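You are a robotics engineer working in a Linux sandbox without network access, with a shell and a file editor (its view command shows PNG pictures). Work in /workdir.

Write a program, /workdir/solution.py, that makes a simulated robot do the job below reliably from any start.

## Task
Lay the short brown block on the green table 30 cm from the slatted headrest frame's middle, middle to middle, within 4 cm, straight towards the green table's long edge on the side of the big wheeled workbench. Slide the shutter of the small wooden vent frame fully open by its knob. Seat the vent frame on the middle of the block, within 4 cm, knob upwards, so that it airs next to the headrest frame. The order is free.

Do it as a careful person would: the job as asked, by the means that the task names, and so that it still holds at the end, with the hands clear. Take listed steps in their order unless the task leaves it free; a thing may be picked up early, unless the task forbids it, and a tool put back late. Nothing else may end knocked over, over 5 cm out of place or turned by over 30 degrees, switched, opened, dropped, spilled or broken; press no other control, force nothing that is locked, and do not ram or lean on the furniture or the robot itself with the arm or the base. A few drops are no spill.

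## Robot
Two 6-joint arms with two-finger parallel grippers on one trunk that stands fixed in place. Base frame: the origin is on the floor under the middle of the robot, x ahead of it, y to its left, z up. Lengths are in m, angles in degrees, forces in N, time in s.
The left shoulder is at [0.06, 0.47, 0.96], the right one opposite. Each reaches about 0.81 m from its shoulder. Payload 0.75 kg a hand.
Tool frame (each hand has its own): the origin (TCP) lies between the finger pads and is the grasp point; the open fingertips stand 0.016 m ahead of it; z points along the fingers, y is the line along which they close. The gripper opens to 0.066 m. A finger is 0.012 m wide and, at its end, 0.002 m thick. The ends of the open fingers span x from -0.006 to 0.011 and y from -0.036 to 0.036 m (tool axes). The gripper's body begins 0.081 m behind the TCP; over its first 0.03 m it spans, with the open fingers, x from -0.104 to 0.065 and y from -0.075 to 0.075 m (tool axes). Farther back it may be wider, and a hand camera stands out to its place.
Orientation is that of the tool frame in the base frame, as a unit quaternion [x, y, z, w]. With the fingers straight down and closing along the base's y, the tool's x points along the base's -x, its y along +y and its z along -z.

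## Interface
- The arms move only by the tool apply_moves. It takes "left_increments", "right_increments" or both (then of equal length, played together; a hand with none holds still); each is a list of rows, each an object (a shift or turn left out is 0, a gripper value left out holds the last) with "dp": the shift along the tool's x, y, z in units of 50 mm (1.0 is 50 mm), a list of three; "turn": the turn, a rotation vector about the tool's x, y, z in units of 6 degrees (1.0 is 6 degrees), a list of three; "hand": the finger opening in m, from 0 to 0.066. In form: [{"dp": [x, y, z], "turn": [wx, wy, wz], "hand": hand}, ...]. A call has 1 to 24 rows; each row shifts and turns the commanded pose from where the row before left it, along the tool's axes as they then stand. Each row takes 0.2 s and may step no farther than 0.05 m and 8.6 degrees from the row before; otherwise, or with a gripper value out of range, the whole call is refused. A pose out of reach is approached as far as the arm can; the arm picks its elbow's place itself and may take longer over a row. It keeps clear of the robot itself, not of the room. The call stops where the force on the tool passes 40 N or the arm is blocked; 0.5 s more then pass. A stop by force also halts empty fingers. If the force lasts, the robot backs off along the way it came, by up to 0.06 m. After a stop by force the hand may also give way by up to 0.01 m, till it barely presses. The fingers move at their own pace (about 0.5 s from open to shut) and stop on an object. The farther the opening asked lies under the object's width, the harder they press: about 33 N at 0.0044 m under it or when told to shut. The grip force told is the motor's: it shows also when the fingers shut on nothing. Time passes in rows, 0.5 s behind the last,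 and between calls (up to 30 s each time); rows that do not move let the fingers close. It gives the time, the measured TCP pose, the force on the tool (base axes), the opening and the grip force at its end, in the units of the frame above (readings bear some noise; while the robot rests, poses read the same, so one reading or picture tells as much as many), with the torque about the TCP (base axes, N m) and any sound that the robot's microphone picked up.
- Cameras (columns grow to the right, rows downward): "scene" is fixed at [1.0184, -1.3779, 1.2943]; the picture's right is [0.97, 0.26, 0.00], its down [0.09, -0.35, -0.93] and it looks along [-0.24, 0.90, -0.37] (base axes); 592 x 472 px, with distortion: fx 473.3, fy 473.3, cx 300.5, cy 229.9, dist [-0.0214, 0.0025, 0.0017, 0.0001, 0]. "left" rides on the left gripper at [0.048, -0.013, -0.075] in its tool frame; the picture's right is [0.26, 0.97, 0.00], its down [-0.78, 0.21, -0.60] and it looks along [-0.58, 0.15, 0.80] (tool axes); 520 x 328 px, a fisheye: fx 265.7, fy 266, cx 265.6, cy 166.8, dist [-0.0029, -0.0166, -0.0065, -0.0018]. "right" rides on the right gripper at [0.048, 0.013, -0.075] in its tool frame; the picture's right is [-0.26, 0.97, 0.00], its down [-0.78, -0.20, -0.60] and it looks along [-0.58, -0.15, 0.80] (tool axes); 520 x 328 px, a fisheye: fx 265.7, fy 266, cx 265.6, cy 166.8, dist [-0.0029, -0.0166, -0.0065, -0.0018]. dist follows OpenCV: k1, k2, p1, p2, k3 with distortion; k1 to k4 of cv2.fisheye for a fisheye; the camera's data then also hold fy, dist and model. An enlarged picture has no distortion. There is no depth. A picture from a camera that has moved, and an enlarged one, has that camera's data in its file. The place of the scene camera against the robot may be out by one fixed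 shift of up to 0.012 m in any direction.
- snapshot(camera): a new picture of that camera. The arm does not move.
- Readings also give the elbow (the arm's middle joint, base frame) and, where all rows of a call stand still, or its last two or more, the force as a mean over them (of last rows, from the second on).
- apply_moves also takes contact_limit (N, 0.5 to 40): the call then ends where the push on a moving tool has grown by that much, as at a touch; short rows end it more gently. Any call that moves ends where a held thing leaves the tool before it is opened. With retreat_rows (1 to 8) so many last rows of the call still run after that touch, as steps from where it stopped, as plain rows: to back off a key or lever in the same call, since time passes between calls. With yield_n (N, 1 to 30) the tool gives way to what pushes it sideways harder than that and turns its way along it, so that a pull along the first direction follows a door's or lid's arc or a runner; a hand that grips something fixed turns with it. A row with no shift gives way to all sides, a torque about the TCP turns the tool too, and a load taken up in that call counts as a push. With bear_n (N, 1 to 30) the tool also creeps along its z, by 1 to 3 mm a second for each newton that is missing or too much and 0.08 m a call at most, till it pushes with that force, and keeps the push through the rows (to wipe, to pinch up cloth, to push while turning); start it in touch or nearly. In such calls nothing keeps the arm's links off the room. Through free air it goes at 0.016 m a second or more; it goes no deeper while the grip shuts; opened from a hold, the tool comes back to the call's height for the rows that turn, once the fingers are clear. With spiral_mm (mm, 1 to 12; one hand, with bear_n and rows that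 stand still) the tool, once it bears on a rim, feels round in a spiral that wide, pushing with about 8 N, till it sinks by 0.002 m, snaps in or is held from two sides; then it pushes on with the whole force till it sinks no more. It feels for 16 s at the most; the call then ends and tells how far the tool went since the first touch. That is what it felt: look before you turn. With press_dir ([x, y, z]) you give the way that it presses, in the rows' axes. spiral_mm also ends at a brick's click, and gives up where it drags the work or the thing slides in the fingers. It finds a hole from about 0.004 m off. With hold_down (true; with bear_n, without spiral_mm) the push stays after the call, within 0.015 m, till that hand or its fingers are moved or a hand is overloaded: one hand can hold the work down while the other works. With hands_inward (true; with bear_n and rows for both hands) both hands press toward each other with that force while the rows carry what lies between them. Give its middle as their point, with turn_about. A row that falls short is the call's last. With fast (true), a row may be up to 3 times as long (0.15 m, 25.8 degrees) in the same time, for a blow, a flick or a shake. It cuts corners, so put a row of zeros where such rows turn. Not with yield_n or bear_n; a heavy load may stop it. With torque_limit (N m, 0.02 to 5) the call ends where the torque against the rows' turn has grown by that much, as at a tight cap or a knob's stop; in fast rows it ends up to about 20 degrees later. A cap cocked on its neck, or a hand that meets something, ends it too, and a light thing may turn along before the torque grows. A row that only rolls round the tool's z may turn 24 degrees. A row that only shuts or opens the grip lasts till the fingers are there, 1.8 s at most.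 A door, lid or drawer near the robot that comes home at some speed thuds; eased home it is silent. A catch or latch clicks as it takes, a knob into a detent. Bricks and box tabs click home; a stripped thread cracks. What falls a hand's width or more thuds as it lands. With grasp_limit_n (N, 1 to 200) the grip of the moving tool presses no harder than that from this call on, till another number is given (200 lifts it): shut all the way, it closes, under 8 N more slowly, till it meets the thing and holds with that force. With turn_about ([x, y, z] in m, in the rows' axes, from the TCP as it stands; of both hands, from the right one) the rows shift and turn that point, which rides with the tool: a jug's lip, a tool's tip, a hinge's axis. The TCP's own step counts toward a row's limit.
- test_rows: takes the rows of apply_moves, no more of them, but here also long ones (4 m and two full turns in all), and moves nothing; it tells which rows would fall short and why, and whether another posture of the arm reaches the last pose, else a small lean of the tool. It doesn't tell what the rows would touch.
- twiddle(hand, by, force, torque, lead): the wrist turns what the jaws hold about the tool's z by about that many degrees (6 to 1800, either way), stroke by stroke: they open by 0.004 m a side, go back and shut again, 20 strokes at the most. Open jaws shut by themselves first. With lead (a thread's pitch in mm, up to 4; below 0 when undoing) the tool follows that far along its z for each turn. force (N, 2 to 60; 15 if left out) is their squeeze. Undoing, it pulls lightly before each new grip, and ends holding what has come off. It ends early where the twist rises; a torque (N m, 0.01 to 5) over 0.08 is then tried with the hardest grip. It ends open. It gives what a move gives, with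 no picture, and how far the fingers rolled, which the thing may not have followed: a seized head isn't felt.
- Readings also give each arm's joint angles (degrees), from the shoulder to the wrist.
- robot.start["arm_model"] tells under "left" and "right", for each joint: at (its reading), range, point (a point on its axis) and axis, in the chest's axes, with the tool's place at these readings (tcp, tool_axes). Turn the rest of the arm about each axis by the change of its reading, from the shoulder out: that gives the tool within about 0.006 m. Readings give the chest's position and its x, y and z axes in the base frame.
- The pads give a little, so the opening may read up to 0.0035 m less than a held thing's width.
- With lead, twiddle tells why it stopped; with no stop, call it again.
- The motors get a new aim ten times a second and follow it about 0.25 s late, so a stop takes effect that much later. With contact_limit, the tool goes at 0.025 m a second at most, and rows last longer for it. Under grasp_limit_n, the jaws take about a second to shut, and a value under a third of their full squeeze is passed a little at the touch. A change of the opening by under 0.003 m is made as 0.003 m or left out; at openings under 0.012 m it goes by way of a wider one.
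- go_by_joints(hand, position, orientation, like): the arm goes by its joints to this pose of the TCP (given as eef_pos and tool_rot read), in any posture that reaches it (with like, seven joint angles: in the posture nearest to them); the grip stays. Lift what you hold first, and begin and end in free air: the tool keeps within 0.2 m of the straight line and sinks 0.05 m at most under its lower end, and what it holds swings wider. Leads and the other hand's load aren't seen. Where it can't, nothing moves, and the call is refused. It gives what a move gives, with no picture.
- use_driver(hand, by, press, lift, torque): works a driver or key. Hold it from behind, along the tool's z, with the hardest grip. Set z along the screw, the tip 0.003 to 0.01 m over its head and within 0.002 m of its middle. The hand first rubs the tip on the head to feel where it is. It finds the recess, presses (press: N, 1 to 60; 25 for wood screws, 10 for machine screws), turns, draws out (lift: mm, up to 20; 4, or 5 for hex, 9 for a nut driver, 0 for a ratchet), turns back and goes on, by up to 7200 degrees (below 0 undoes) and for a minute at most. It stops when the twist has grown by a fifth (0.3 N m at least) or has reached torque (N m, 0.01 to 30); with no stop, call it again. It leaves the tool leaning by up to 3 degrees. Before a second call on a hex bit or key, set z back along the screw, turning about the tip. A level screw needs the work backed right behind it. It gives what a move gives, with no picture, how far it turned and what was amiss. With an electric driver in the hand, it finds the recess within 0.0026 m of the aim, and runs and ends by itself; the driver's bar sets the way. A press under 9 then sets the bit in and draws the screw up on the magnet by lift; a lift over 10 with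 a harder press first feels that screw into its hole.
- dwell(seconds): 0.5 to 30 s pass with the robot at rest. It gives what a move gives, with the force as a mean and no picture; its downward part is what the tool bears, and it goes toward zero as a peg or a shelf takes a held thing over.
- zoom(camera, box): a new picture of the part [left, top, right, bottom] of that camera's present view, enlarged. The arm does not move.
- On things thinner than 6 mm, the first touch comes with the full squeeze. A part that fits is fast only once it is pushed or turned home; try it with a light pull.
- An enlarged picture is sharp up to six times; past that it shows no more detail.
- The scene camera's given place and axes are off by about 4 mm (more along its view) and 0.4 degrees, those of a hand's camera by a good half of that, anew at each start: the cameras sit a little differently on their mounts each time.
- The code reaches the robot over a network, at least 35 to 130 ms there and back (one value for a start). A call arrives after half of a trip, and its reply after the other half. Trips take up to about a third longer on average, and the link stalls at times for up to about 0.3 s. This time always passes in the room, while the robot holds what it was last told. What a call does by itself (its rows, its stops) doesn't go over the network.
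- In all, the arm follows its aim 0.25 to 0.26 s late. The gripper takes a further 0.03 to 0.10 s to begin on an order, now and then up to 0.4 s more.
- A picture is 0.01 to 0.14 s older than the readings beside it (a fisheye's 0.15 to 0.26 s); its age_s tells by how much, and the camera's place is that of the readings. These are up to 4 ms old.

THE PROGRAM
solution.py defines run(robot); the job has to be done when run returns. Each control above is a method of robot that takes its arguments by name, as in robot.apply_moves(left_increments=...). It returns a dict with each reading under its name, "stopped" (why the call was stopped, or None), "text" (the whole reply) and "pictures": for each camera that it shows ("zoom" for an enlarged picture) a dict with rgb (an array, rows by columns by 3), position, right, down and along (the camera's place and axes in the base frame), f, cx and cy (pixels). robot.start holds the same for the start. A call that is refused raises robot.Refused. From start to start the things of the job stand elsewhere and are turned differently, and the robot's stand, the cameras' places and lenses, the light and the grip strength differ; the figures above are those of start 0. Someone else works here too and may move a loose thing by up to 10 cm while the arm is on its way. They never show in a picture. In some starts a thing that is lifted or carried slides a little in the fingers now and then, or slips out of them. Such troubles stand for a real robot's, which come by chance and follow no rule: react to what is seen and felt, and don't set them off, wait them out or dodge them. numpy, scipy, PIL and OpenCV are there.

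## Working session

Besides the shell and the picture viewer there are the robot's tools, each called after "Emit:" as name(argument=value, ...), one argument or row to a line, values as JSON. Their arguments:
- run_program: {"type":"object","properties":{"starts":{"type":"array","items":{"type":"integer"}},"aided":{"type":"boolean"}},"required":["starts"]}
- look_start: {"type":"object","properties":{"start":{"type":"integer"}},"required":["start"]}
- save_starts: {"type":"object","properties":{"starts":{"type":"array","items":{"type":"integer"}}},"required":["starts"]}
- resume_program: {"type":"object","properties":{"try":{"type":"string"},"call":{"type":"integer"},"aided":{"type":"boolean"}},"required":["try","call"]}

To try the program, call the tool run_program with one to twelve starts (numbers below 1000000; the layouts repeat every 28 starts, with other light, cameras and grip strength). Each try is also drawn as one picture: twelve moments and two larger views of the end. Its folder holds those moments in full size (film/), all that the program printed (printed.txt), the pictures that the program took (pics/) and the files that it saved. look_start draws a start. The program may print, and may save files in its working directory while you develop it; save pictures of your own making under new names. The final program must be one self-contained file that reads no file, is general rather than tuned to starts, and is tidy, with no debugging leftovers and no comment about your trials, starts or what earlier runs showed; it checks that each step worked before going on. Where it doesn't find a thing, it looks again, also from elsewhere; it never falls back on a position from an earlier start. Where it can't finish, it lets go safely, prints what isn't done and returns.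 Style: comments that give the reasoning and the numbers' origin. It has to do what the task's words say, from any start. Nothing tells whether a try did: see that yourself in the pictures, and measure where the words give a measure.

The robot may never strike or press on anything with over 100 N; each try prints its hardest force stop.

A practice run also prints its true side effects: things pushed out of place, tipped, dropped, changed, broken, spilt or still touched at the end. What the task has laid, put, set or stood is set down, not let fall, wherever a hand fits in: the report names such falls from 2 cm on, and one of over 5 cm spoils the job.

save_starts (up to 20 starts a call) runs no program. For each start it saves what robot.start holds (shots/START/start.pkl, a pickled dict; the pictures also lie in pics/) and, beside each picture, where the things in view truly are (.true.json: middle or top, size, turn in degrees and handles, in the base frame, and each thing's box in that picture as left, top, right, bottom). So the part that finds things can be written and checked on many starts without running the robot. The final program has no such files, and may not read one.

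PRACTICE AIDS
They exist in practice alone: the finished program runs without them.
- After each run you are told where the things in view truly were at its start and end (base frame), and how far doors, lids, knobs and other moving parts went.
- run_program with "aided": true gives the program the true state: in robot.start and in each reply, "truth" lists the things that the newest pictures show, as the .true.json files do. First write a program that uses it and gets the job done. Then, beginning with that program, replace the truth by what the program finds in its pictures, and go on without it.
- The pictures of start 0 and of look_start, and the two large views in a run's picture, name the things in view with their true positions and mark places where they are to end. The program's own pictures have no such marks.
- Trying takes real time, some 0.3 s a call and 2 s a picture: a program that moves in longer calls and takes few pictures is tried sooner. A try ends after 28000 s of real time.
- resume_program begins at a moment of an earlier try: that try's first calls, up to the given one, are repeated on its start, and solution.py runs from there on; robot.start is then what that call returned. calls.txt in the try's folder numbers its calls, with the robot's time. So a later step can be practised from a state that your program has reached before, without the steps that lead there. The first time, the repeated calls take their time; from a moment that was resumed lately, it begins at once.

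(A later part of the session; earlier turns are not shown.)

View /workdir/view/m0.png

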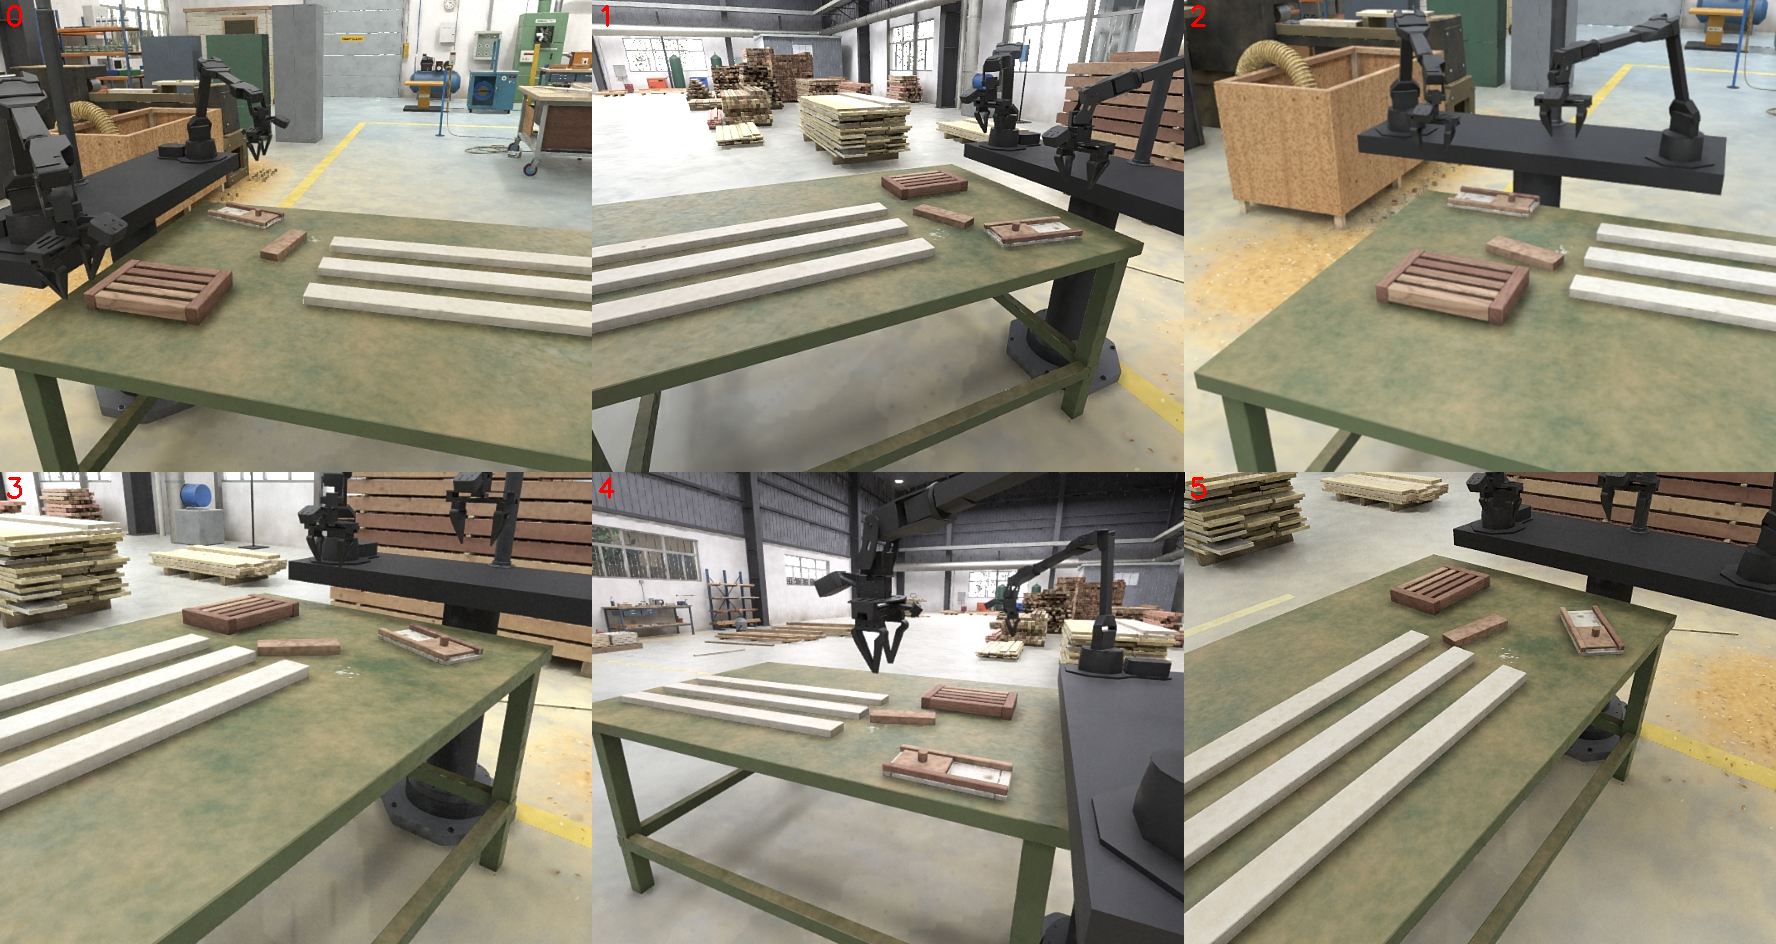

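View /workdir/view/m1.png

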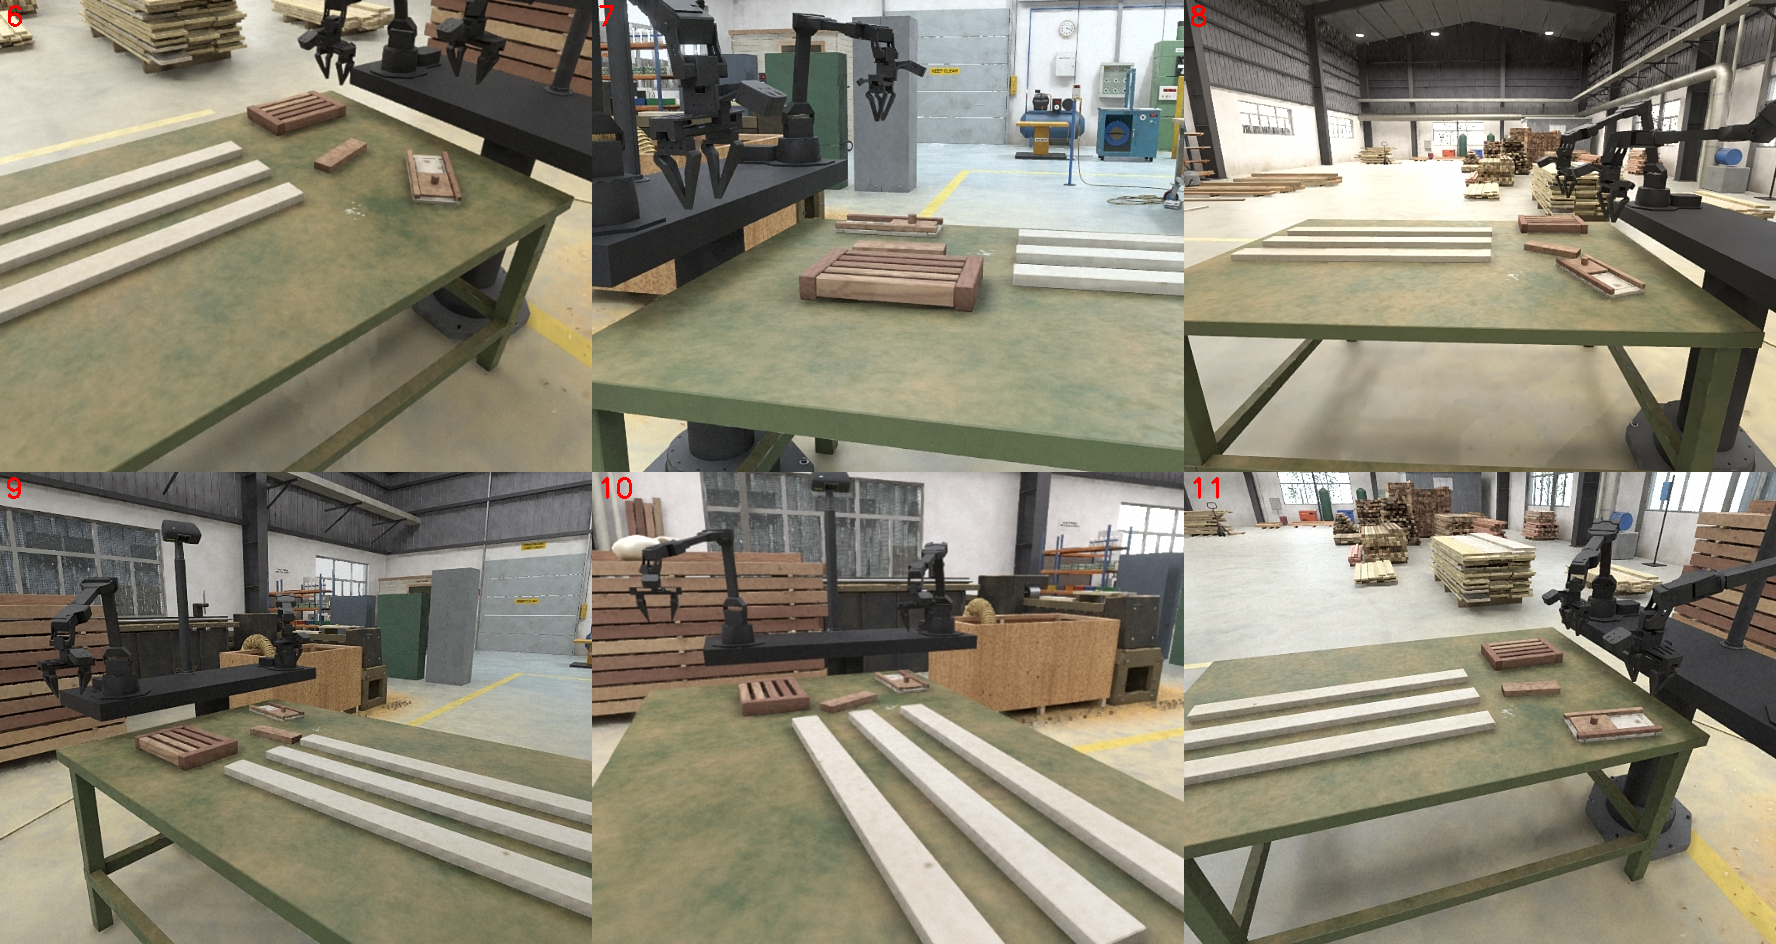

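View /workdir/view/m2.png

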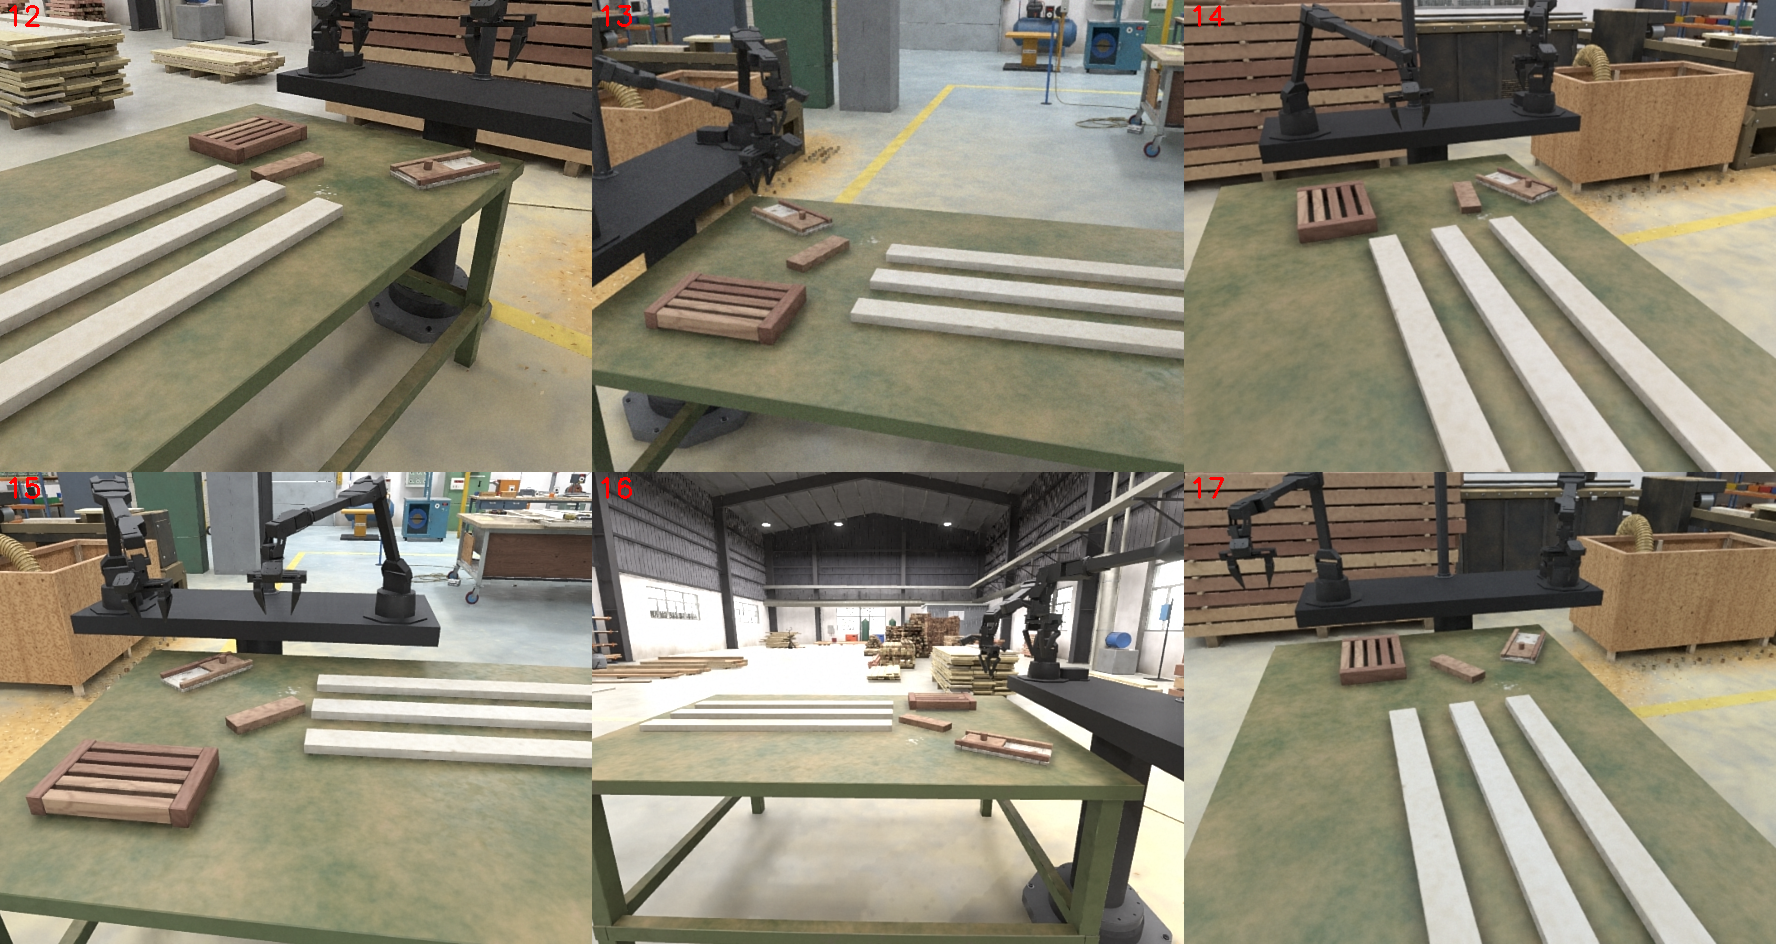

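View /workdir/view/m3.png

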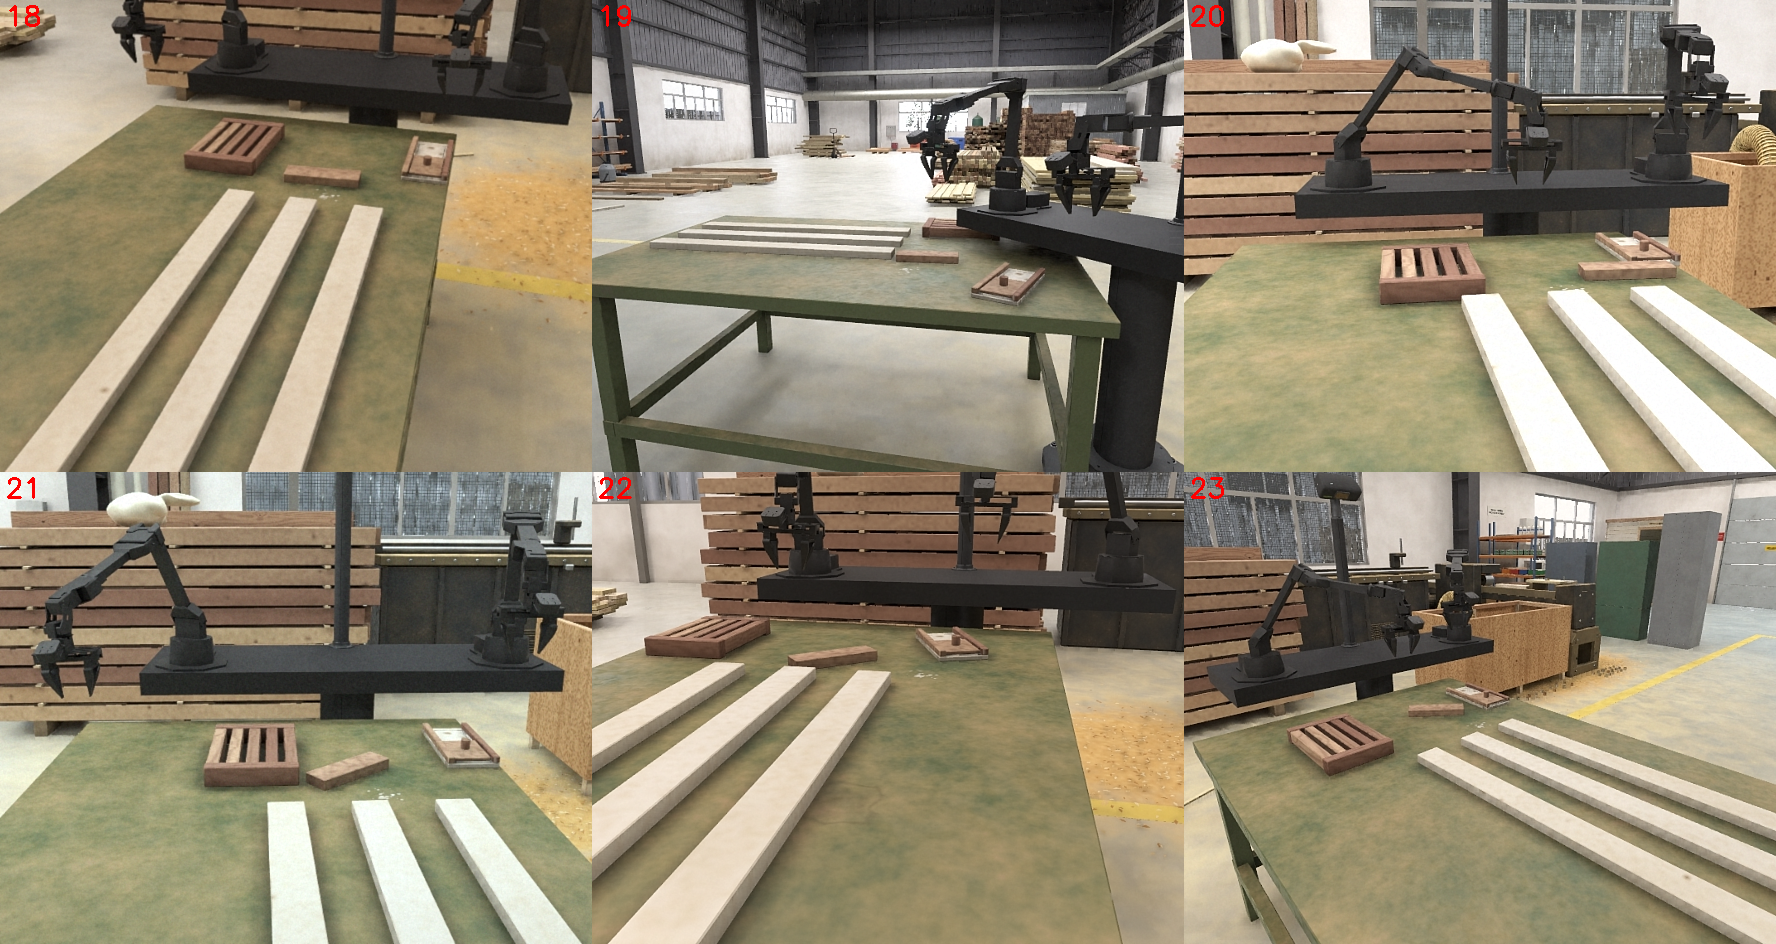

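View /workdir/view/m4.png

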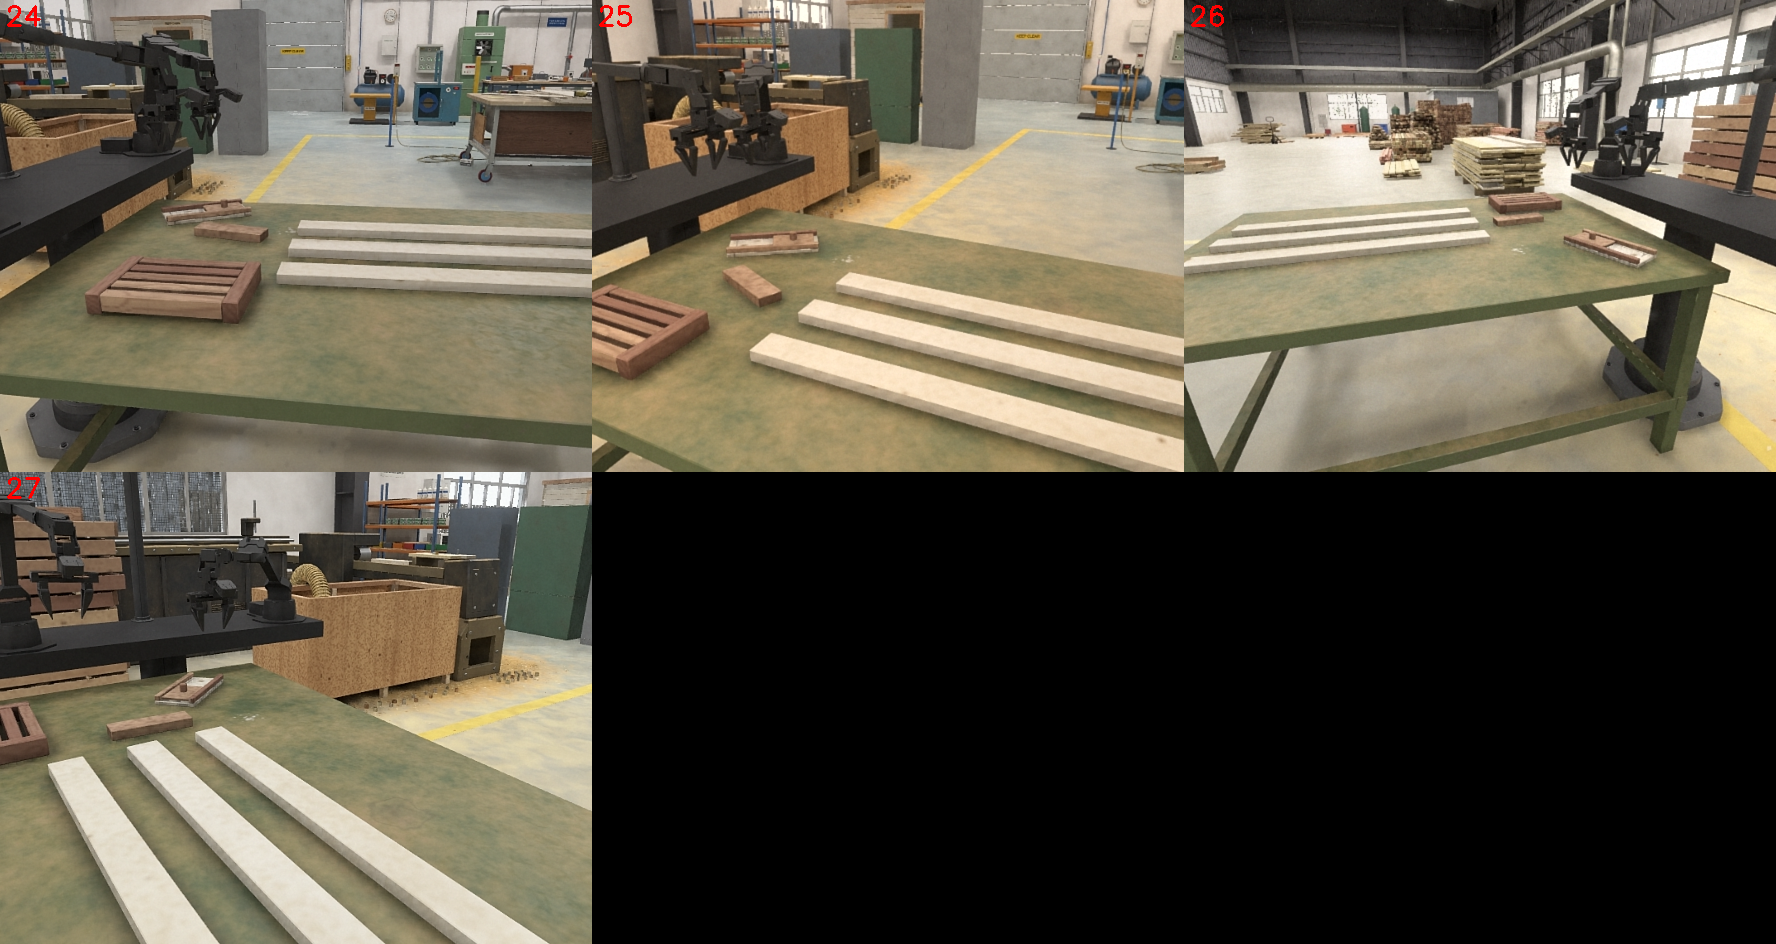

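Emit:
look_start(
  start=2,
)

```text
t: 0.0
left_eef_pos: [0.3835, 0.1676, 0.9722]
left_tool_rot: [0.001, 1.0, 0.005, -0.004]
left_force: [0.3, 0.2, 0.8]
left_wrist_torque: [-0.01, 0.0, 0.0]
left_finger_gap: 0.066
left_finger_force: 0.0
left_joint angles: [43.1, 18.3, 0.0, 82.1, -0.1, 80.4, 43.0]
left_elbow: [0.1699, 0.3668, 1.2258]
right_eef_pos: [0.4367, -0.2019, 0.9036]
right_tool_rot: [-0.001, 1.0, -0.003, -0.006]
right_force: [0.1, -0.4, -0.6]
right_wrist_torque: [0.01, -0.05, -0.02]
right_finger_gap: 0.066
right_finger_force: 0.1
right_joint angles: [35.5, 25.6, 0.0, 84.2, 0.1, 71.1, 35.3]
right_elbow: [0.2089, -0.3639, 1.205]
chest position: [0.0002, 0.0, 0.96]
chest axes: [[1.0, -0.0002, 0.0], [0.0002, 1.0, 0.0], [0.0, 0.0, 1.0]]
pictures: runs/003_start2/pics/000_scene.png, runs/003_start2/pics/000_right.png, runs/003_start2/pics/000_left.png
```

Emit:
look_start(
  start=15,
)

```text
t: 0.0
left_eef_pos: [0.3942, 0.1379, 0.9334]
left_tool_rot: [0.001, 1.0, 0.004, -0.004]
left_force: [-0.2, 1.1, -0.1]
left_wrist_torque: [-0.01, 0.01, -0.03]
left_finger_gap: 0.0659
left_finger_force: 0.1
left_joint angles: [44.8, 25.4, 0.0, 78.6, 0.0, 76.8, 44.6]
left_elbow: [0.1899, 0.3409, 1.2052]
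right_eef_pos: [0.4326, -0.1991, 0.9077]
right_tool_rot: [-0.001, 1.0, -0.004, -0.004]
right_force: [-0.3, 0.0, 1.0]
right_wrist_torque: [0.03, 0.05, -0.01]
right_finger_gap: 0.0659
right_finger_force: 0.0
right_joint angles: [36.1, 24.9, 0.0, 84.5, -0.1, 71.4, 35.9]
right_elbow: [0.206, -0.364, 1.2071]
chest position: [-0.0001, -0.0, 0.9602]
chest axes: [[1.0, -0.0002, 0.0], [0.0002, 1.0, 0.0], [0.0, 0.0, 1.0]]
pictures: runs/004_start15/pics/000_scene.png, runs/004_start15/pics/000_right.png, runs/004_start15/pics/000_left.png
```

Emit:
look_start(
  start=19,
)

```text
t: 0.0
left_eef_pos: [0.2884, -0.0196, 0.9271]
left_tool_rot: [0.002, 1.0, 0.007, -0.004]
left_force: [0.3, -1.4, 0.8]
left_wrist_torque: [0.08, 0.0, -0.01]
left_finger_gap: 0.0661
left_finger_force: 0.1
left_joint angles: [65.0, 41.6, 0.0, 51.8, 0.1, 87.5, 64.7]
left_elbow: [0.1629, 0.2491, 1.145]
right_eef_pos: [0.3823, -0.4575, 0.9782]
right_tool_rot: [-0.001, 1.0, 0.0, -0.005]
right_force: [-0.4, 0.3, -0.4]
right_wrist_torque: [0.0, -0.05, 0.02]
right_finger_gap: 0.0661
right_finger_force: 0.1
right_joint angles: [2.2, -4.3, 0.0, 110.9, 0.0, 73.9, 2.1]
right_elbow: [0.097, -0.469, 1.2638]
chest position: [-0.0001, -0.0001, 0.9599]
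chest axes: [[1.0, 0.0, 0.0], [0.0, 1.0, 0.0], [0.0, 0.0, 1.0]]
pictures: runs/005_start19/pics/000_scene.png, runs/005_start19/pics/000_right.png, runs/005_start19/pics/000_left.png
```

```bash
cd /workdir; python3 -c "
import cv2,numpy as np
ims=[cv2.resize(cv2.imread(f'runs/{r}/pics/000_scene.png'),None,fx=1.1,fy=1.1,interpolation=cv2.INTER_CUBIC) for r in ['003_start2','004_start15','005_start19']]
cv2.imwrite('view/a.png',np.hstack(ims))
"; cat shots/*/pics/000_right.true.json | grep -o '"name": "cabin headrest"[^}]*' | wc -l; for i in 2 15 19; do cat shots/$i/pics/*.true.json | grep -o '"name": "cabin headrest"[^}]*'; done
```

```text
25
```

View /workdir/view/a.png

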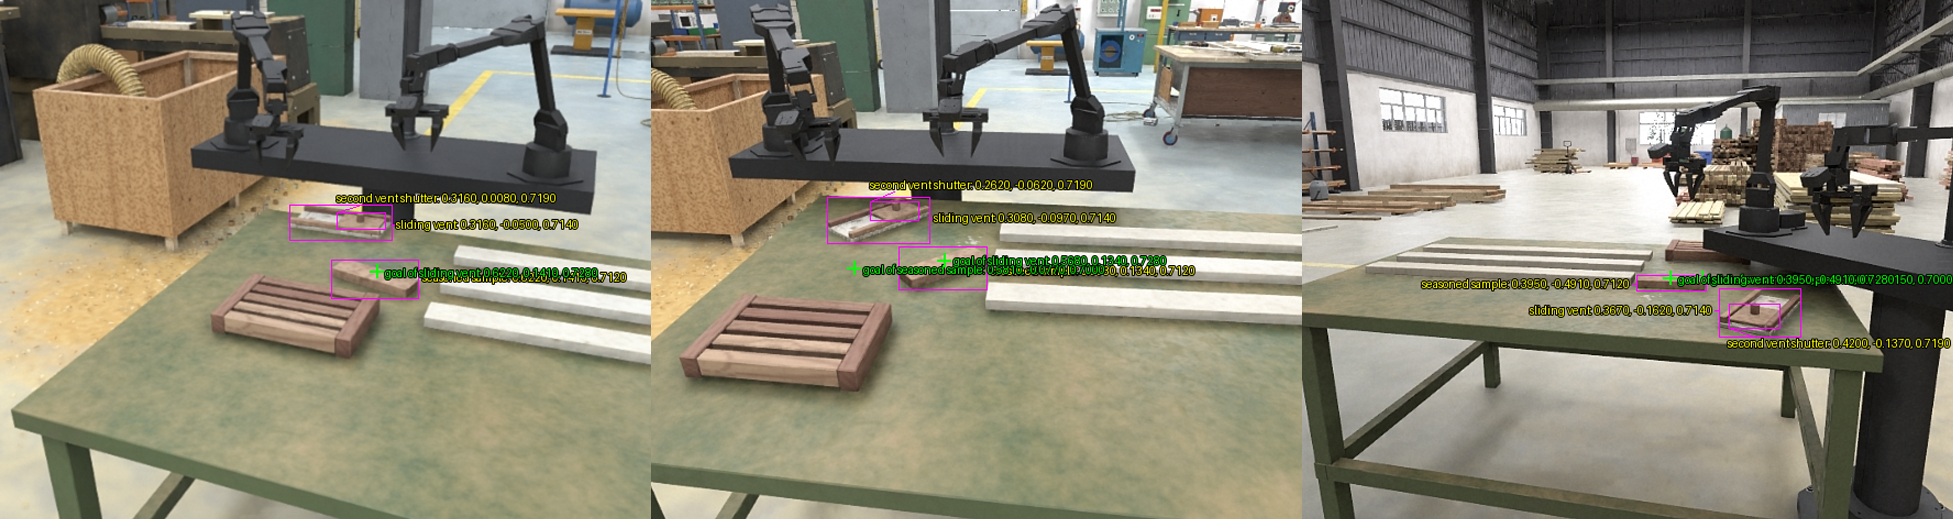

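```bash
cd /workdir; cat > dev/mont2.py <<'E'
import pickle,json,glob,numpy as np,cv2,sys
ims=[]
for i in [1,2,3,4,5,6,8,13,15,16,19,22]:
    s=pickle.load(open(f'shots/{i}/start.pkl','rb'))
    im=s['pictures']['left']['rgb'][:,:,::-1].copy()
    cv2.putText(im,str(i),(5,25),0,0.9,(0,0,255),2)
    ims.append(im)
cv2.imwrite(f'view/a.png',np.vstack([np.hstack(ims[k:k+3]) for k in (0,3,6,9)]))
E
python3 dev/mont2.py
```

```text
(no output)
```

View /workdir/view/a.png

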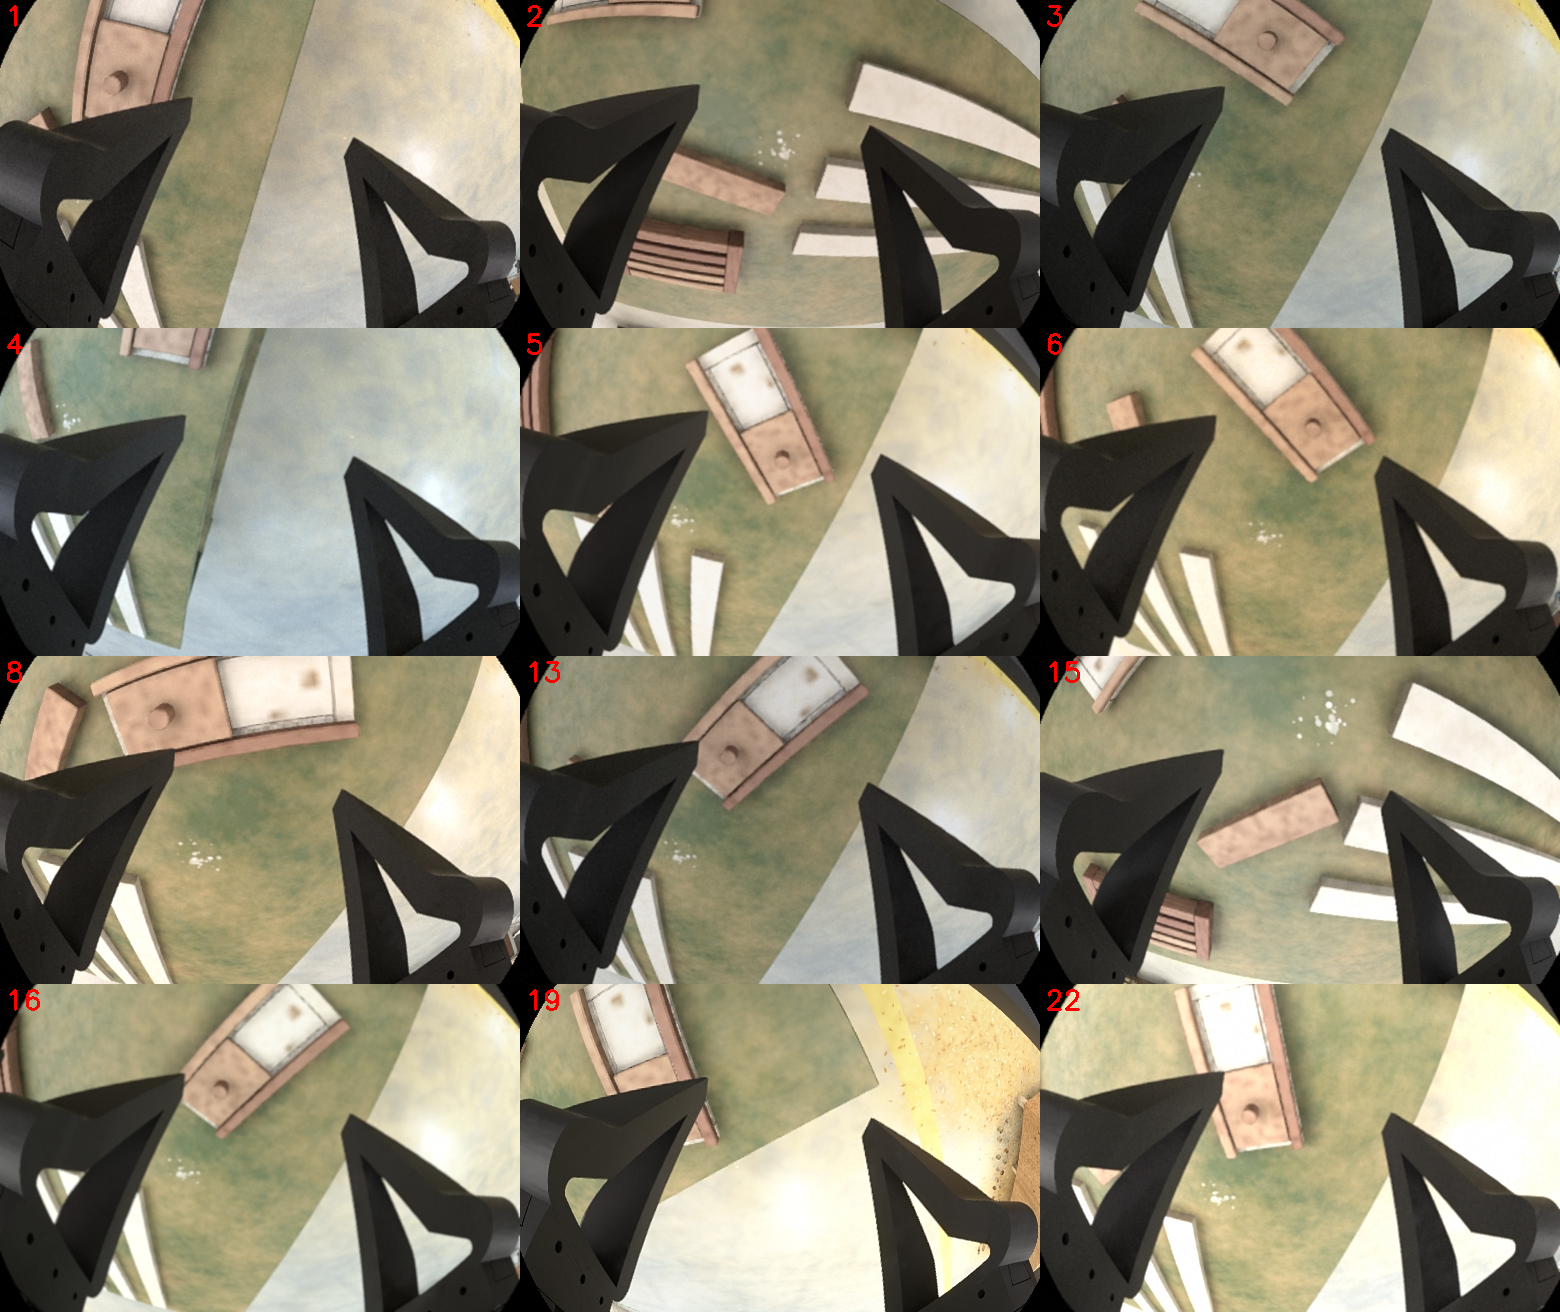

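```bash
cd /workdir; cat > solution.py <<'E'
import numpy as np, pickle, cv2
from scipy.spatial.transform import Rotation as Ro
def pose(r,h): return np.array(r[h+'_eef_pos']), Ro.from_quat(r[h+'_tool_rot'])
def rows(p0,R0,p1,R1,hand=None,step=0.03,turn=6):
    rv=(R0.inv()*R1).as_rotvec()
    n=int(max(1,np.ceil(np.linalg.norm(p1-p0)/step),np.ceil(np.degrees(np.linalg.norm(rv))/turn)))
    out=[]
    for i in range(n):
        R=R0*Ro.from_rotvec(rv*i/n)
        d={'dp':list(R.inv().apply((p1-p0)/n)/0.05),'turn':list(np.degrees(rv/n)/6)}
        if hand is not None: d['hand']=hand
        out.append(d)
    return out
DOWN=Ro.from_matrix(np.diag([-1,1,-1.]))
def run(robot):
    r=robot.start
    print(r.keys()); print(r.get('truth'))
    log=[]
    z=robot.zoom(camera='scene',box=[195,180,295,260]); print(z['text']); print({k:v for k,v in z['pictures']['zoom'].items() if k!='rgb'},z['pictures']['zoom']['rgb'].shape); log.append(z)
    p,R=pose(r,'left')
    for (tp,yaw,tilt) in [((0.42,0.14,0.85),0,0),((0.44,0.12,0.80),-16,-20),((0.387,0.13,0.80),-106,0),((0.387,0.15,0.78),-106,-25),((0.35,0.15,0.78),-16,-15),((0.40,0.15,0.85),60,0)]:
        R1=Ro.from_euler('z',yaw,degrees=True)*Ro.from_euler('y',tilt,degrees=True)*DOWN
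        p1=np.array(tp)
        rs=rows(p,R,p1,R1)
        while rs:
            r=robot.apply_moves(left_increments=rs[:24]); rs=rs[24:]
        p,R=p1,R1
        pm,Rm=pose(r,'left')
        print('cmd',p1,'err',pm-p1,np.degrees((Rm*R1.inv()).as_rotvec()),r['stopped'],list(r['pictures']))
        print(r['text'])
        log.append(r)
        s=robot.snapshot(camera='left'); log.append(s)
        z=robot.zoom(camera='left',box=[110,0,410,200]); log.append(z)
        print({k:v for k,v in z['pictures']['zoom'].items() if k!='rgb'},z['pictures']['zoom']['rgb'].shape)
    print(robot.test_rows(left_increments=[{'dp':[-10,0,0]}]))
    pickle.dump(log,open('log.pkl','wb'))
E
```

```text
(no output)
```

Emit:
run_program(
  starts=[0],
  aided=true,
)

```text
start 0: the program ran to its end; ended at 16 s after 20 calls; force stops 0; side effects: none; picture: runs/006_start0/film.png
truly, at the start (base frame, m): seasoned sample middle [0.603, -0.086, 0.712], turned -101.0 degrees; green steel table top [0.874, -0.225, 0.7], turned 180.0 degrees; second vent shutter middle [0.443, 0.12, 0.719], slid to 0.0 (shut 0.0, open 0.115); sliding vent middle [0.387, 0.137, 0.714], turned 164.0 degrees; cabin headrest middle [0.393, -0.456, 0.722], turned 180.0 degrees
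truly, at the end (base frame, m): seasoned sample middle [0.603, -0.086, 0.712], turned -101.0 degrees; green steel table top [0.874, -0.225, 0.7], turned 180.0 degrees; second vent shutter middle [0.443, 0.12, 0.719], slid to 0.0 (shut 0.0, open 0.115); sliding vent middle [0.387, 0.137, 0.714], turned 164.0 degrees; cabin headrest middle [0.393, -0.456, 0.722], turned 180.0 degrees
truly, parts that move: second vent shutter slides from 0 (shut) to 115 (open) mm: 0 at the start, 0 to 0 on the way, 0 at the end
right_finger_gap: 0.0659
right_finger_force: 0.2
right_joint angles: [-38.4, 27.1, 0.0, 82.6, -0.1, 72.8, -38.3]
right_elbow: [0.209, -0.588, 1.2002]
left joints allow a turn about the tool's z of: [220.0, -120.0]
chest position: [-0.0, -0.0001, 0.9599]
chest axes: [[1.0, 0.0, 0.0], [0.0, 1.0, 0.0], [0.0, 0.0, 1.0]]
{'position': array([0.2833, 0.1572, 0.8371]), 'right': array([ 0.0261,  0.9981, -0.056 ]), 'down': array([0.63  , 0.0271, 0.7762]), 'along': array([ 0.7762, -0.0556, -0.6281]), 'f': 337.0, 'cx': 273.2, 'cy': 382.1, 'age_s': 0.224} (520, 520, 3)
cmd [0.4  0.15 0.85] err [-0.0007  0.0007  0.0041] [-0.15246143 -0.88214611 -0.51022703] None []
t: 15.9
left_eef_pos: [0.3993, 0.1507, 0.8541]
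left_tool_rot: [-0.496, 0.868, -0.005, 0.006]
left_force: [-11.8, 10.1, -0.4]
left_wrist_torque: [-0.16, -0.31, -0.07]
left_finger_gap: 0.0659
left_finger_force: 0.1
left_joint angles: [43.4, 29.1, 0.0, 88.7, -0.4, 61.5, 103.0]
left_elbow: [0.2041, 0.334, 1.1929]
right_eef_pos: [0.4229, -0.7582, 0.8991]
right_tool_rot: [0.001, 1.0, 0.013, -0.017]
right_force: [1.3, -0.8, 0.3]
right_wrist_torque: [0.01, 0.1, 0.0]
right_finger_gap: 0.0659
right_finger_force: 0.0
right_joint angles: [-38.4, 27.1, 0.0, 82.6, -0.1, 72.8, -38.3]
right_elbow: [0.209, -0.588, 1.2002]
left joints allow a turn about the tool's z of: [270.0, -70.0]
chest position: [-0.0, -0.0001, 0.9599]
chest axes: [[1.0, 0.0, 0.0], [0.0, 1.0, 0.0], [0.0, 0.0, 1.0]]
{'position': array([0.3843, 0.1026, 0.9288]), 'right': array([-0.9628,  0.2698, -0.0141]), 'down': array([0.2083, 0.7745, 0.5973]), 'along': array([ 0.1722,  0.5721, -0.8019]), 'f': 337.0, 'cx': 273.2, 'cy': 382.1, 'age_s': 0.238} (520, 520, 3)
{'stopped': None, 'text': 'every row is in reach', 'every row is in reach': '', 'truth': [{'name': 'seasoned sample', 'centre': [0.603, -0.086, 0.712], 'size': [0.2, 0.06, 0.025], 'yaw': -101.0, 'tilt': 0, 'foot_top_z': [0.7, 0.725]}, {'name': 'green steel table', 'top': [0.874, -0.225, 0.7], 'size': [1.0, 0.8], 'yaw': 180.0}, {'name': 'second vent shutter', 'centre': [0.443, 0.12, 0.719], 'handles': [[0.443, 0.12, 0.736]], 'moves': 'slides', 'axis': [-0.96, 0.28, 0.0], 'now': 0.0, 'shut_open': [0.0, 0.115]}, {'name': 'sliding vent', 'centre': [0.387, 0.137, 0.714], 'size': [0.26, 0.12, 0.028], 'yaw': 164.0, 'tilt': 0, 'foot_top_z': [0.7, 0.728]}, {'name': 'cabin headrest', 'centre': [0.393, -0.456, 0.722], 'size': [0.3, 0.2, 0.044], 'yaw': 180.0, 'tilt': 0, 'foot_top_z': [0.7, 0.744]}], 'pictures': {}}
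```

```bash
cd /workdir; ls runs/006_start0 runs/006_start0/pics; cat runs/006_start0/calls.txt | cut -c1-200; grep -A0 '^cmd' runs/006_start0/printed.txt; head -5 runs/006_start0/printed.txt | cut -c1-600; grep position runs/006_start0/printed.txt | grep -v chest| cut -c1-300
```

```text
runs/006_start0:
calls.txt
film
film.png
log.pkl
pics
printed.txt
solution.py

runs/006_start0/pics:
000_left.json
000_left.png
000_right.json
000_right.png
000_scene.json
000_scene.png
001_zoom.json
001_zoom.png
003_left.json
003_left.png
004_zoom.json
004_zoom.png
006_left.json
006_left.png
007_zoom.json
007_zoom.png
010_left.json
010_left.png
011_zoom.json
011_zoom.png
013_left.json
013_left.png
014_zoom.json
014_zoom.png
017_left.json
017_left.png
018_zoom.json
018_zoom.png
020_left.json
020_left.png
021_zoom.json
021_zoom.png
1 0.1 s zoom
2 1.4 s apply_moves
3 1.5 s snapshot
4 1.5 s zoom
5 3.2 s apply_moves
6 3.3 s snapshot
7 3.3 s zoom
8 7.1 s apply_moves
9 7.1 s snapshot
10 7.2 s zoom
11 8.8 s apply_moves
12 8.8 s snapshot
13 8.9 s zoom
14 12.7 s apply_moves
15 12.7 s snapshot
16 12.8 s zoom
17 15.9 s apply_moves
18 16.0 s snapshot
19 16.0 s zoom
20 16.1 s test_rows
cmd [0.42 0.14 0.85] err [0.002  0.0037 0.0062] [ 0.         -0.11459137 -0.22918274] None []
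--
cmd [0.44 0.12 0.8 ] err [ 0.0042 -0.0011  0.0086] [-0.60777357 -0.49359378  0.50021569] None []
--
cmd [0.387 0.13  0.8  ] err [0.0013 0.0005 0.0046] [-0.15911034 -0.55016567  0.56450569] None []
--
cmd [0.387 0.15  0.78 ] err [-0.0022  0.0014 -0.0083] [ 0.70563474  0.76058617 -0.41871968] None []
--
cmd [0.35 0.15 0.78] err [ 0.0003  0.0033 -0.003 ] [0.60290302 0.17724376 0.18562885] None []
--
cmd [0.4  0.15 0.85] err [-0.0007  0.0007  0.0041] [-0.15246143 -0.88214611 -0.51022703] None []
dict_keys(['stopped', 'text', 't', 'left_eef_pos', 'left_tool_rot', 'left_force', 'left_wrist_torque', 'left_finger_gap', 'left_finger_force', 'left_joint angles', 'left_elbow', 'right_eef_pos', 'right_tool_rot', 'right_force', 'right_wrist_torque', 'right_finger_gap', 'right_finger_force', 'right_joint angles', 'right_elbow', 'chest position', 'chest axes', 'truth', 'pictures', 'arm_model'])
[{'name': 'seasoned sample', 'centre': [0.603, -0.086, 0.712], 'size': [0.2, 0.06, 0.025], 'yaw': -101.0, 'tilt': 0, 'foot_top_z': [0.7, 0.725]}, {'name': 'green steel table', 'top': [0.874, -0.225, 0.7], 'size': [1.0, 0.8], 'yaw': 180.0}, {'name': 'second vent shutter', 'centre': [0.443, 0.12, 0.719], 'handles': [[0.443, 0.12, 0.736]], 'moves': 'slides', 'axis': [-0.96, 0.28, 0.0], 'now': 0.0, 'shut_open': [0.0, 0.115]}, {'name': 'sliding vent', 'centre': [0.387, 0.137, 0.714], 'size': [0.26, 0.12, 0.028], 'yaw': 164.0, 'tilt': 0, 'foot_top_z': [0.7, 0.728]}, {'name': 'cabin headrest', 'centr
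5.91 times; it has an f, cx and cy of its own
{'position': array([ 1.0184, -1.3779,  1.2943]), 'right': array([0.9663, 0.2575, 0.    ]), 'down': array([ 0.0941, -0.3533, -0.9307]), 'along': array([-0.2396,  0.8994, -0.3657]), 'f': 2797.2, 'cx': 624.2, 'cy': 296.9, 'age_s': 0.081} (476, 592, 3)
cmd [0.42 0.14 0.85] err [0.002  0.0037 0.0062] [ 0.         -0.11459137 -0.22918274] None []
{'position': array([ 1.0184, -1.3779,  1.2943]), 'right': array([0.9663, 0.2575, 0.    ]), 'down': array([ 0.0941, -0.3533, -0.9307]), 'along': array([-0.2396,  0.8994, -0.3657]), 'f': 2797.2, 'cx': 624.2, 'cy': 296.9, 'age_s': 0.081} (476, 592, 3)
{'position': array([0.3736, 0.1298, 0.9303]), 'right': array([-0.2525,  0.9676, -0.0014]), 'down': array([0.7749, 0.203 , 0.5985]), 'along': array([ 0.5794,  0.15  , -0.8012]), 'f': 337.0, 'cx': 273.2, 'cy': 382.1, 'age_s': 0.226} (520, 520, 3)
{'position': array([0.3714, 0.125 , 0.8613]), 'right': array([ 0.0287,  0.9949, -0.0967]), 'down': array([0.5523, 0.0648, 0.8312]), 'along': array([ 0.8332, -0.0773, -0.5476]), 'f': 337.0, 'cx': 273.2, 'cy': 382.1, 'age_s': 0.242} (520, 520, 3)
{'position': array([0.3873, 0.1786, 0.8792]), 'right': array([ 0.9998, -0.0156,  0.0101]), 'down': array([-0.0186, -0.8003,  0.5992]), 'along': array([-0.0012, -0.5993, -0.8006]), 'f': 337.0, 'cx': 273.2, 'cy': 382.1, 'age_s': 0.253} (520, 520, 3)
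{'position': array([0.3935, 0.2244, 0.8201]), 'right': array([ 0.9913, -0.0473, -0.1227]), 'down': array([ 0.0829, -0.4995,  0.8623]), 'along': array([-0.1021, -0.865 , -0.4913]), 'f': 337.0, 'cx': 273.2, 'cy': 382.1, 'age_s': 0.227} (520, 520, 3)
{'position': array([0.2833, 0.1572, 0.8371]), 'right': array([ 0.0261,  0.9981, -0.056 ]), 'down': array([0.63  , 0.0271, 0.7762]), 'along': array([ 0.7762, -0.0556, -0.6281]), 'f': 337.0, 'cx': 273.2, 'cy': 382.1, 'age_s': 0.224} (520, 520, 3)
{'position': array([0.3843, 0.1026, 0.9288]), 'right': array([-0.9628,  0.2698, -0.0141]), 'down': array([0.2083, 0.7745, 0.5973]), 'along': array([ 0.1722,  0.5721, -0.8019]), 'f': 337.0, 'cx': 273.2, 'cy': 382.1, 'age_s': 0.238} (520, 520, 3)
```

```bash
cd /workdir; python3 -c "
import cv2,numpy as np
d='runs/006_start0/pics/'
ims=[cv2.imread(d+f'{k:03d}_zoom.png') for k in (4,7,11,14,18,21)]
cv2.imwrite('view/a.png',np.vstack([np.hstack(ims[:3]),np.hstack(ims[3:])]))
ims=[cv2.imread(d+f'{k:03d}_left.png') for k in (3,6,10,13,17,20)]
cv2.imwrite('view/b.png',np.vstack([np.hstack(ims[:3]),np.hstack(ims[3:])]))
"
```

```text
(no output)
```

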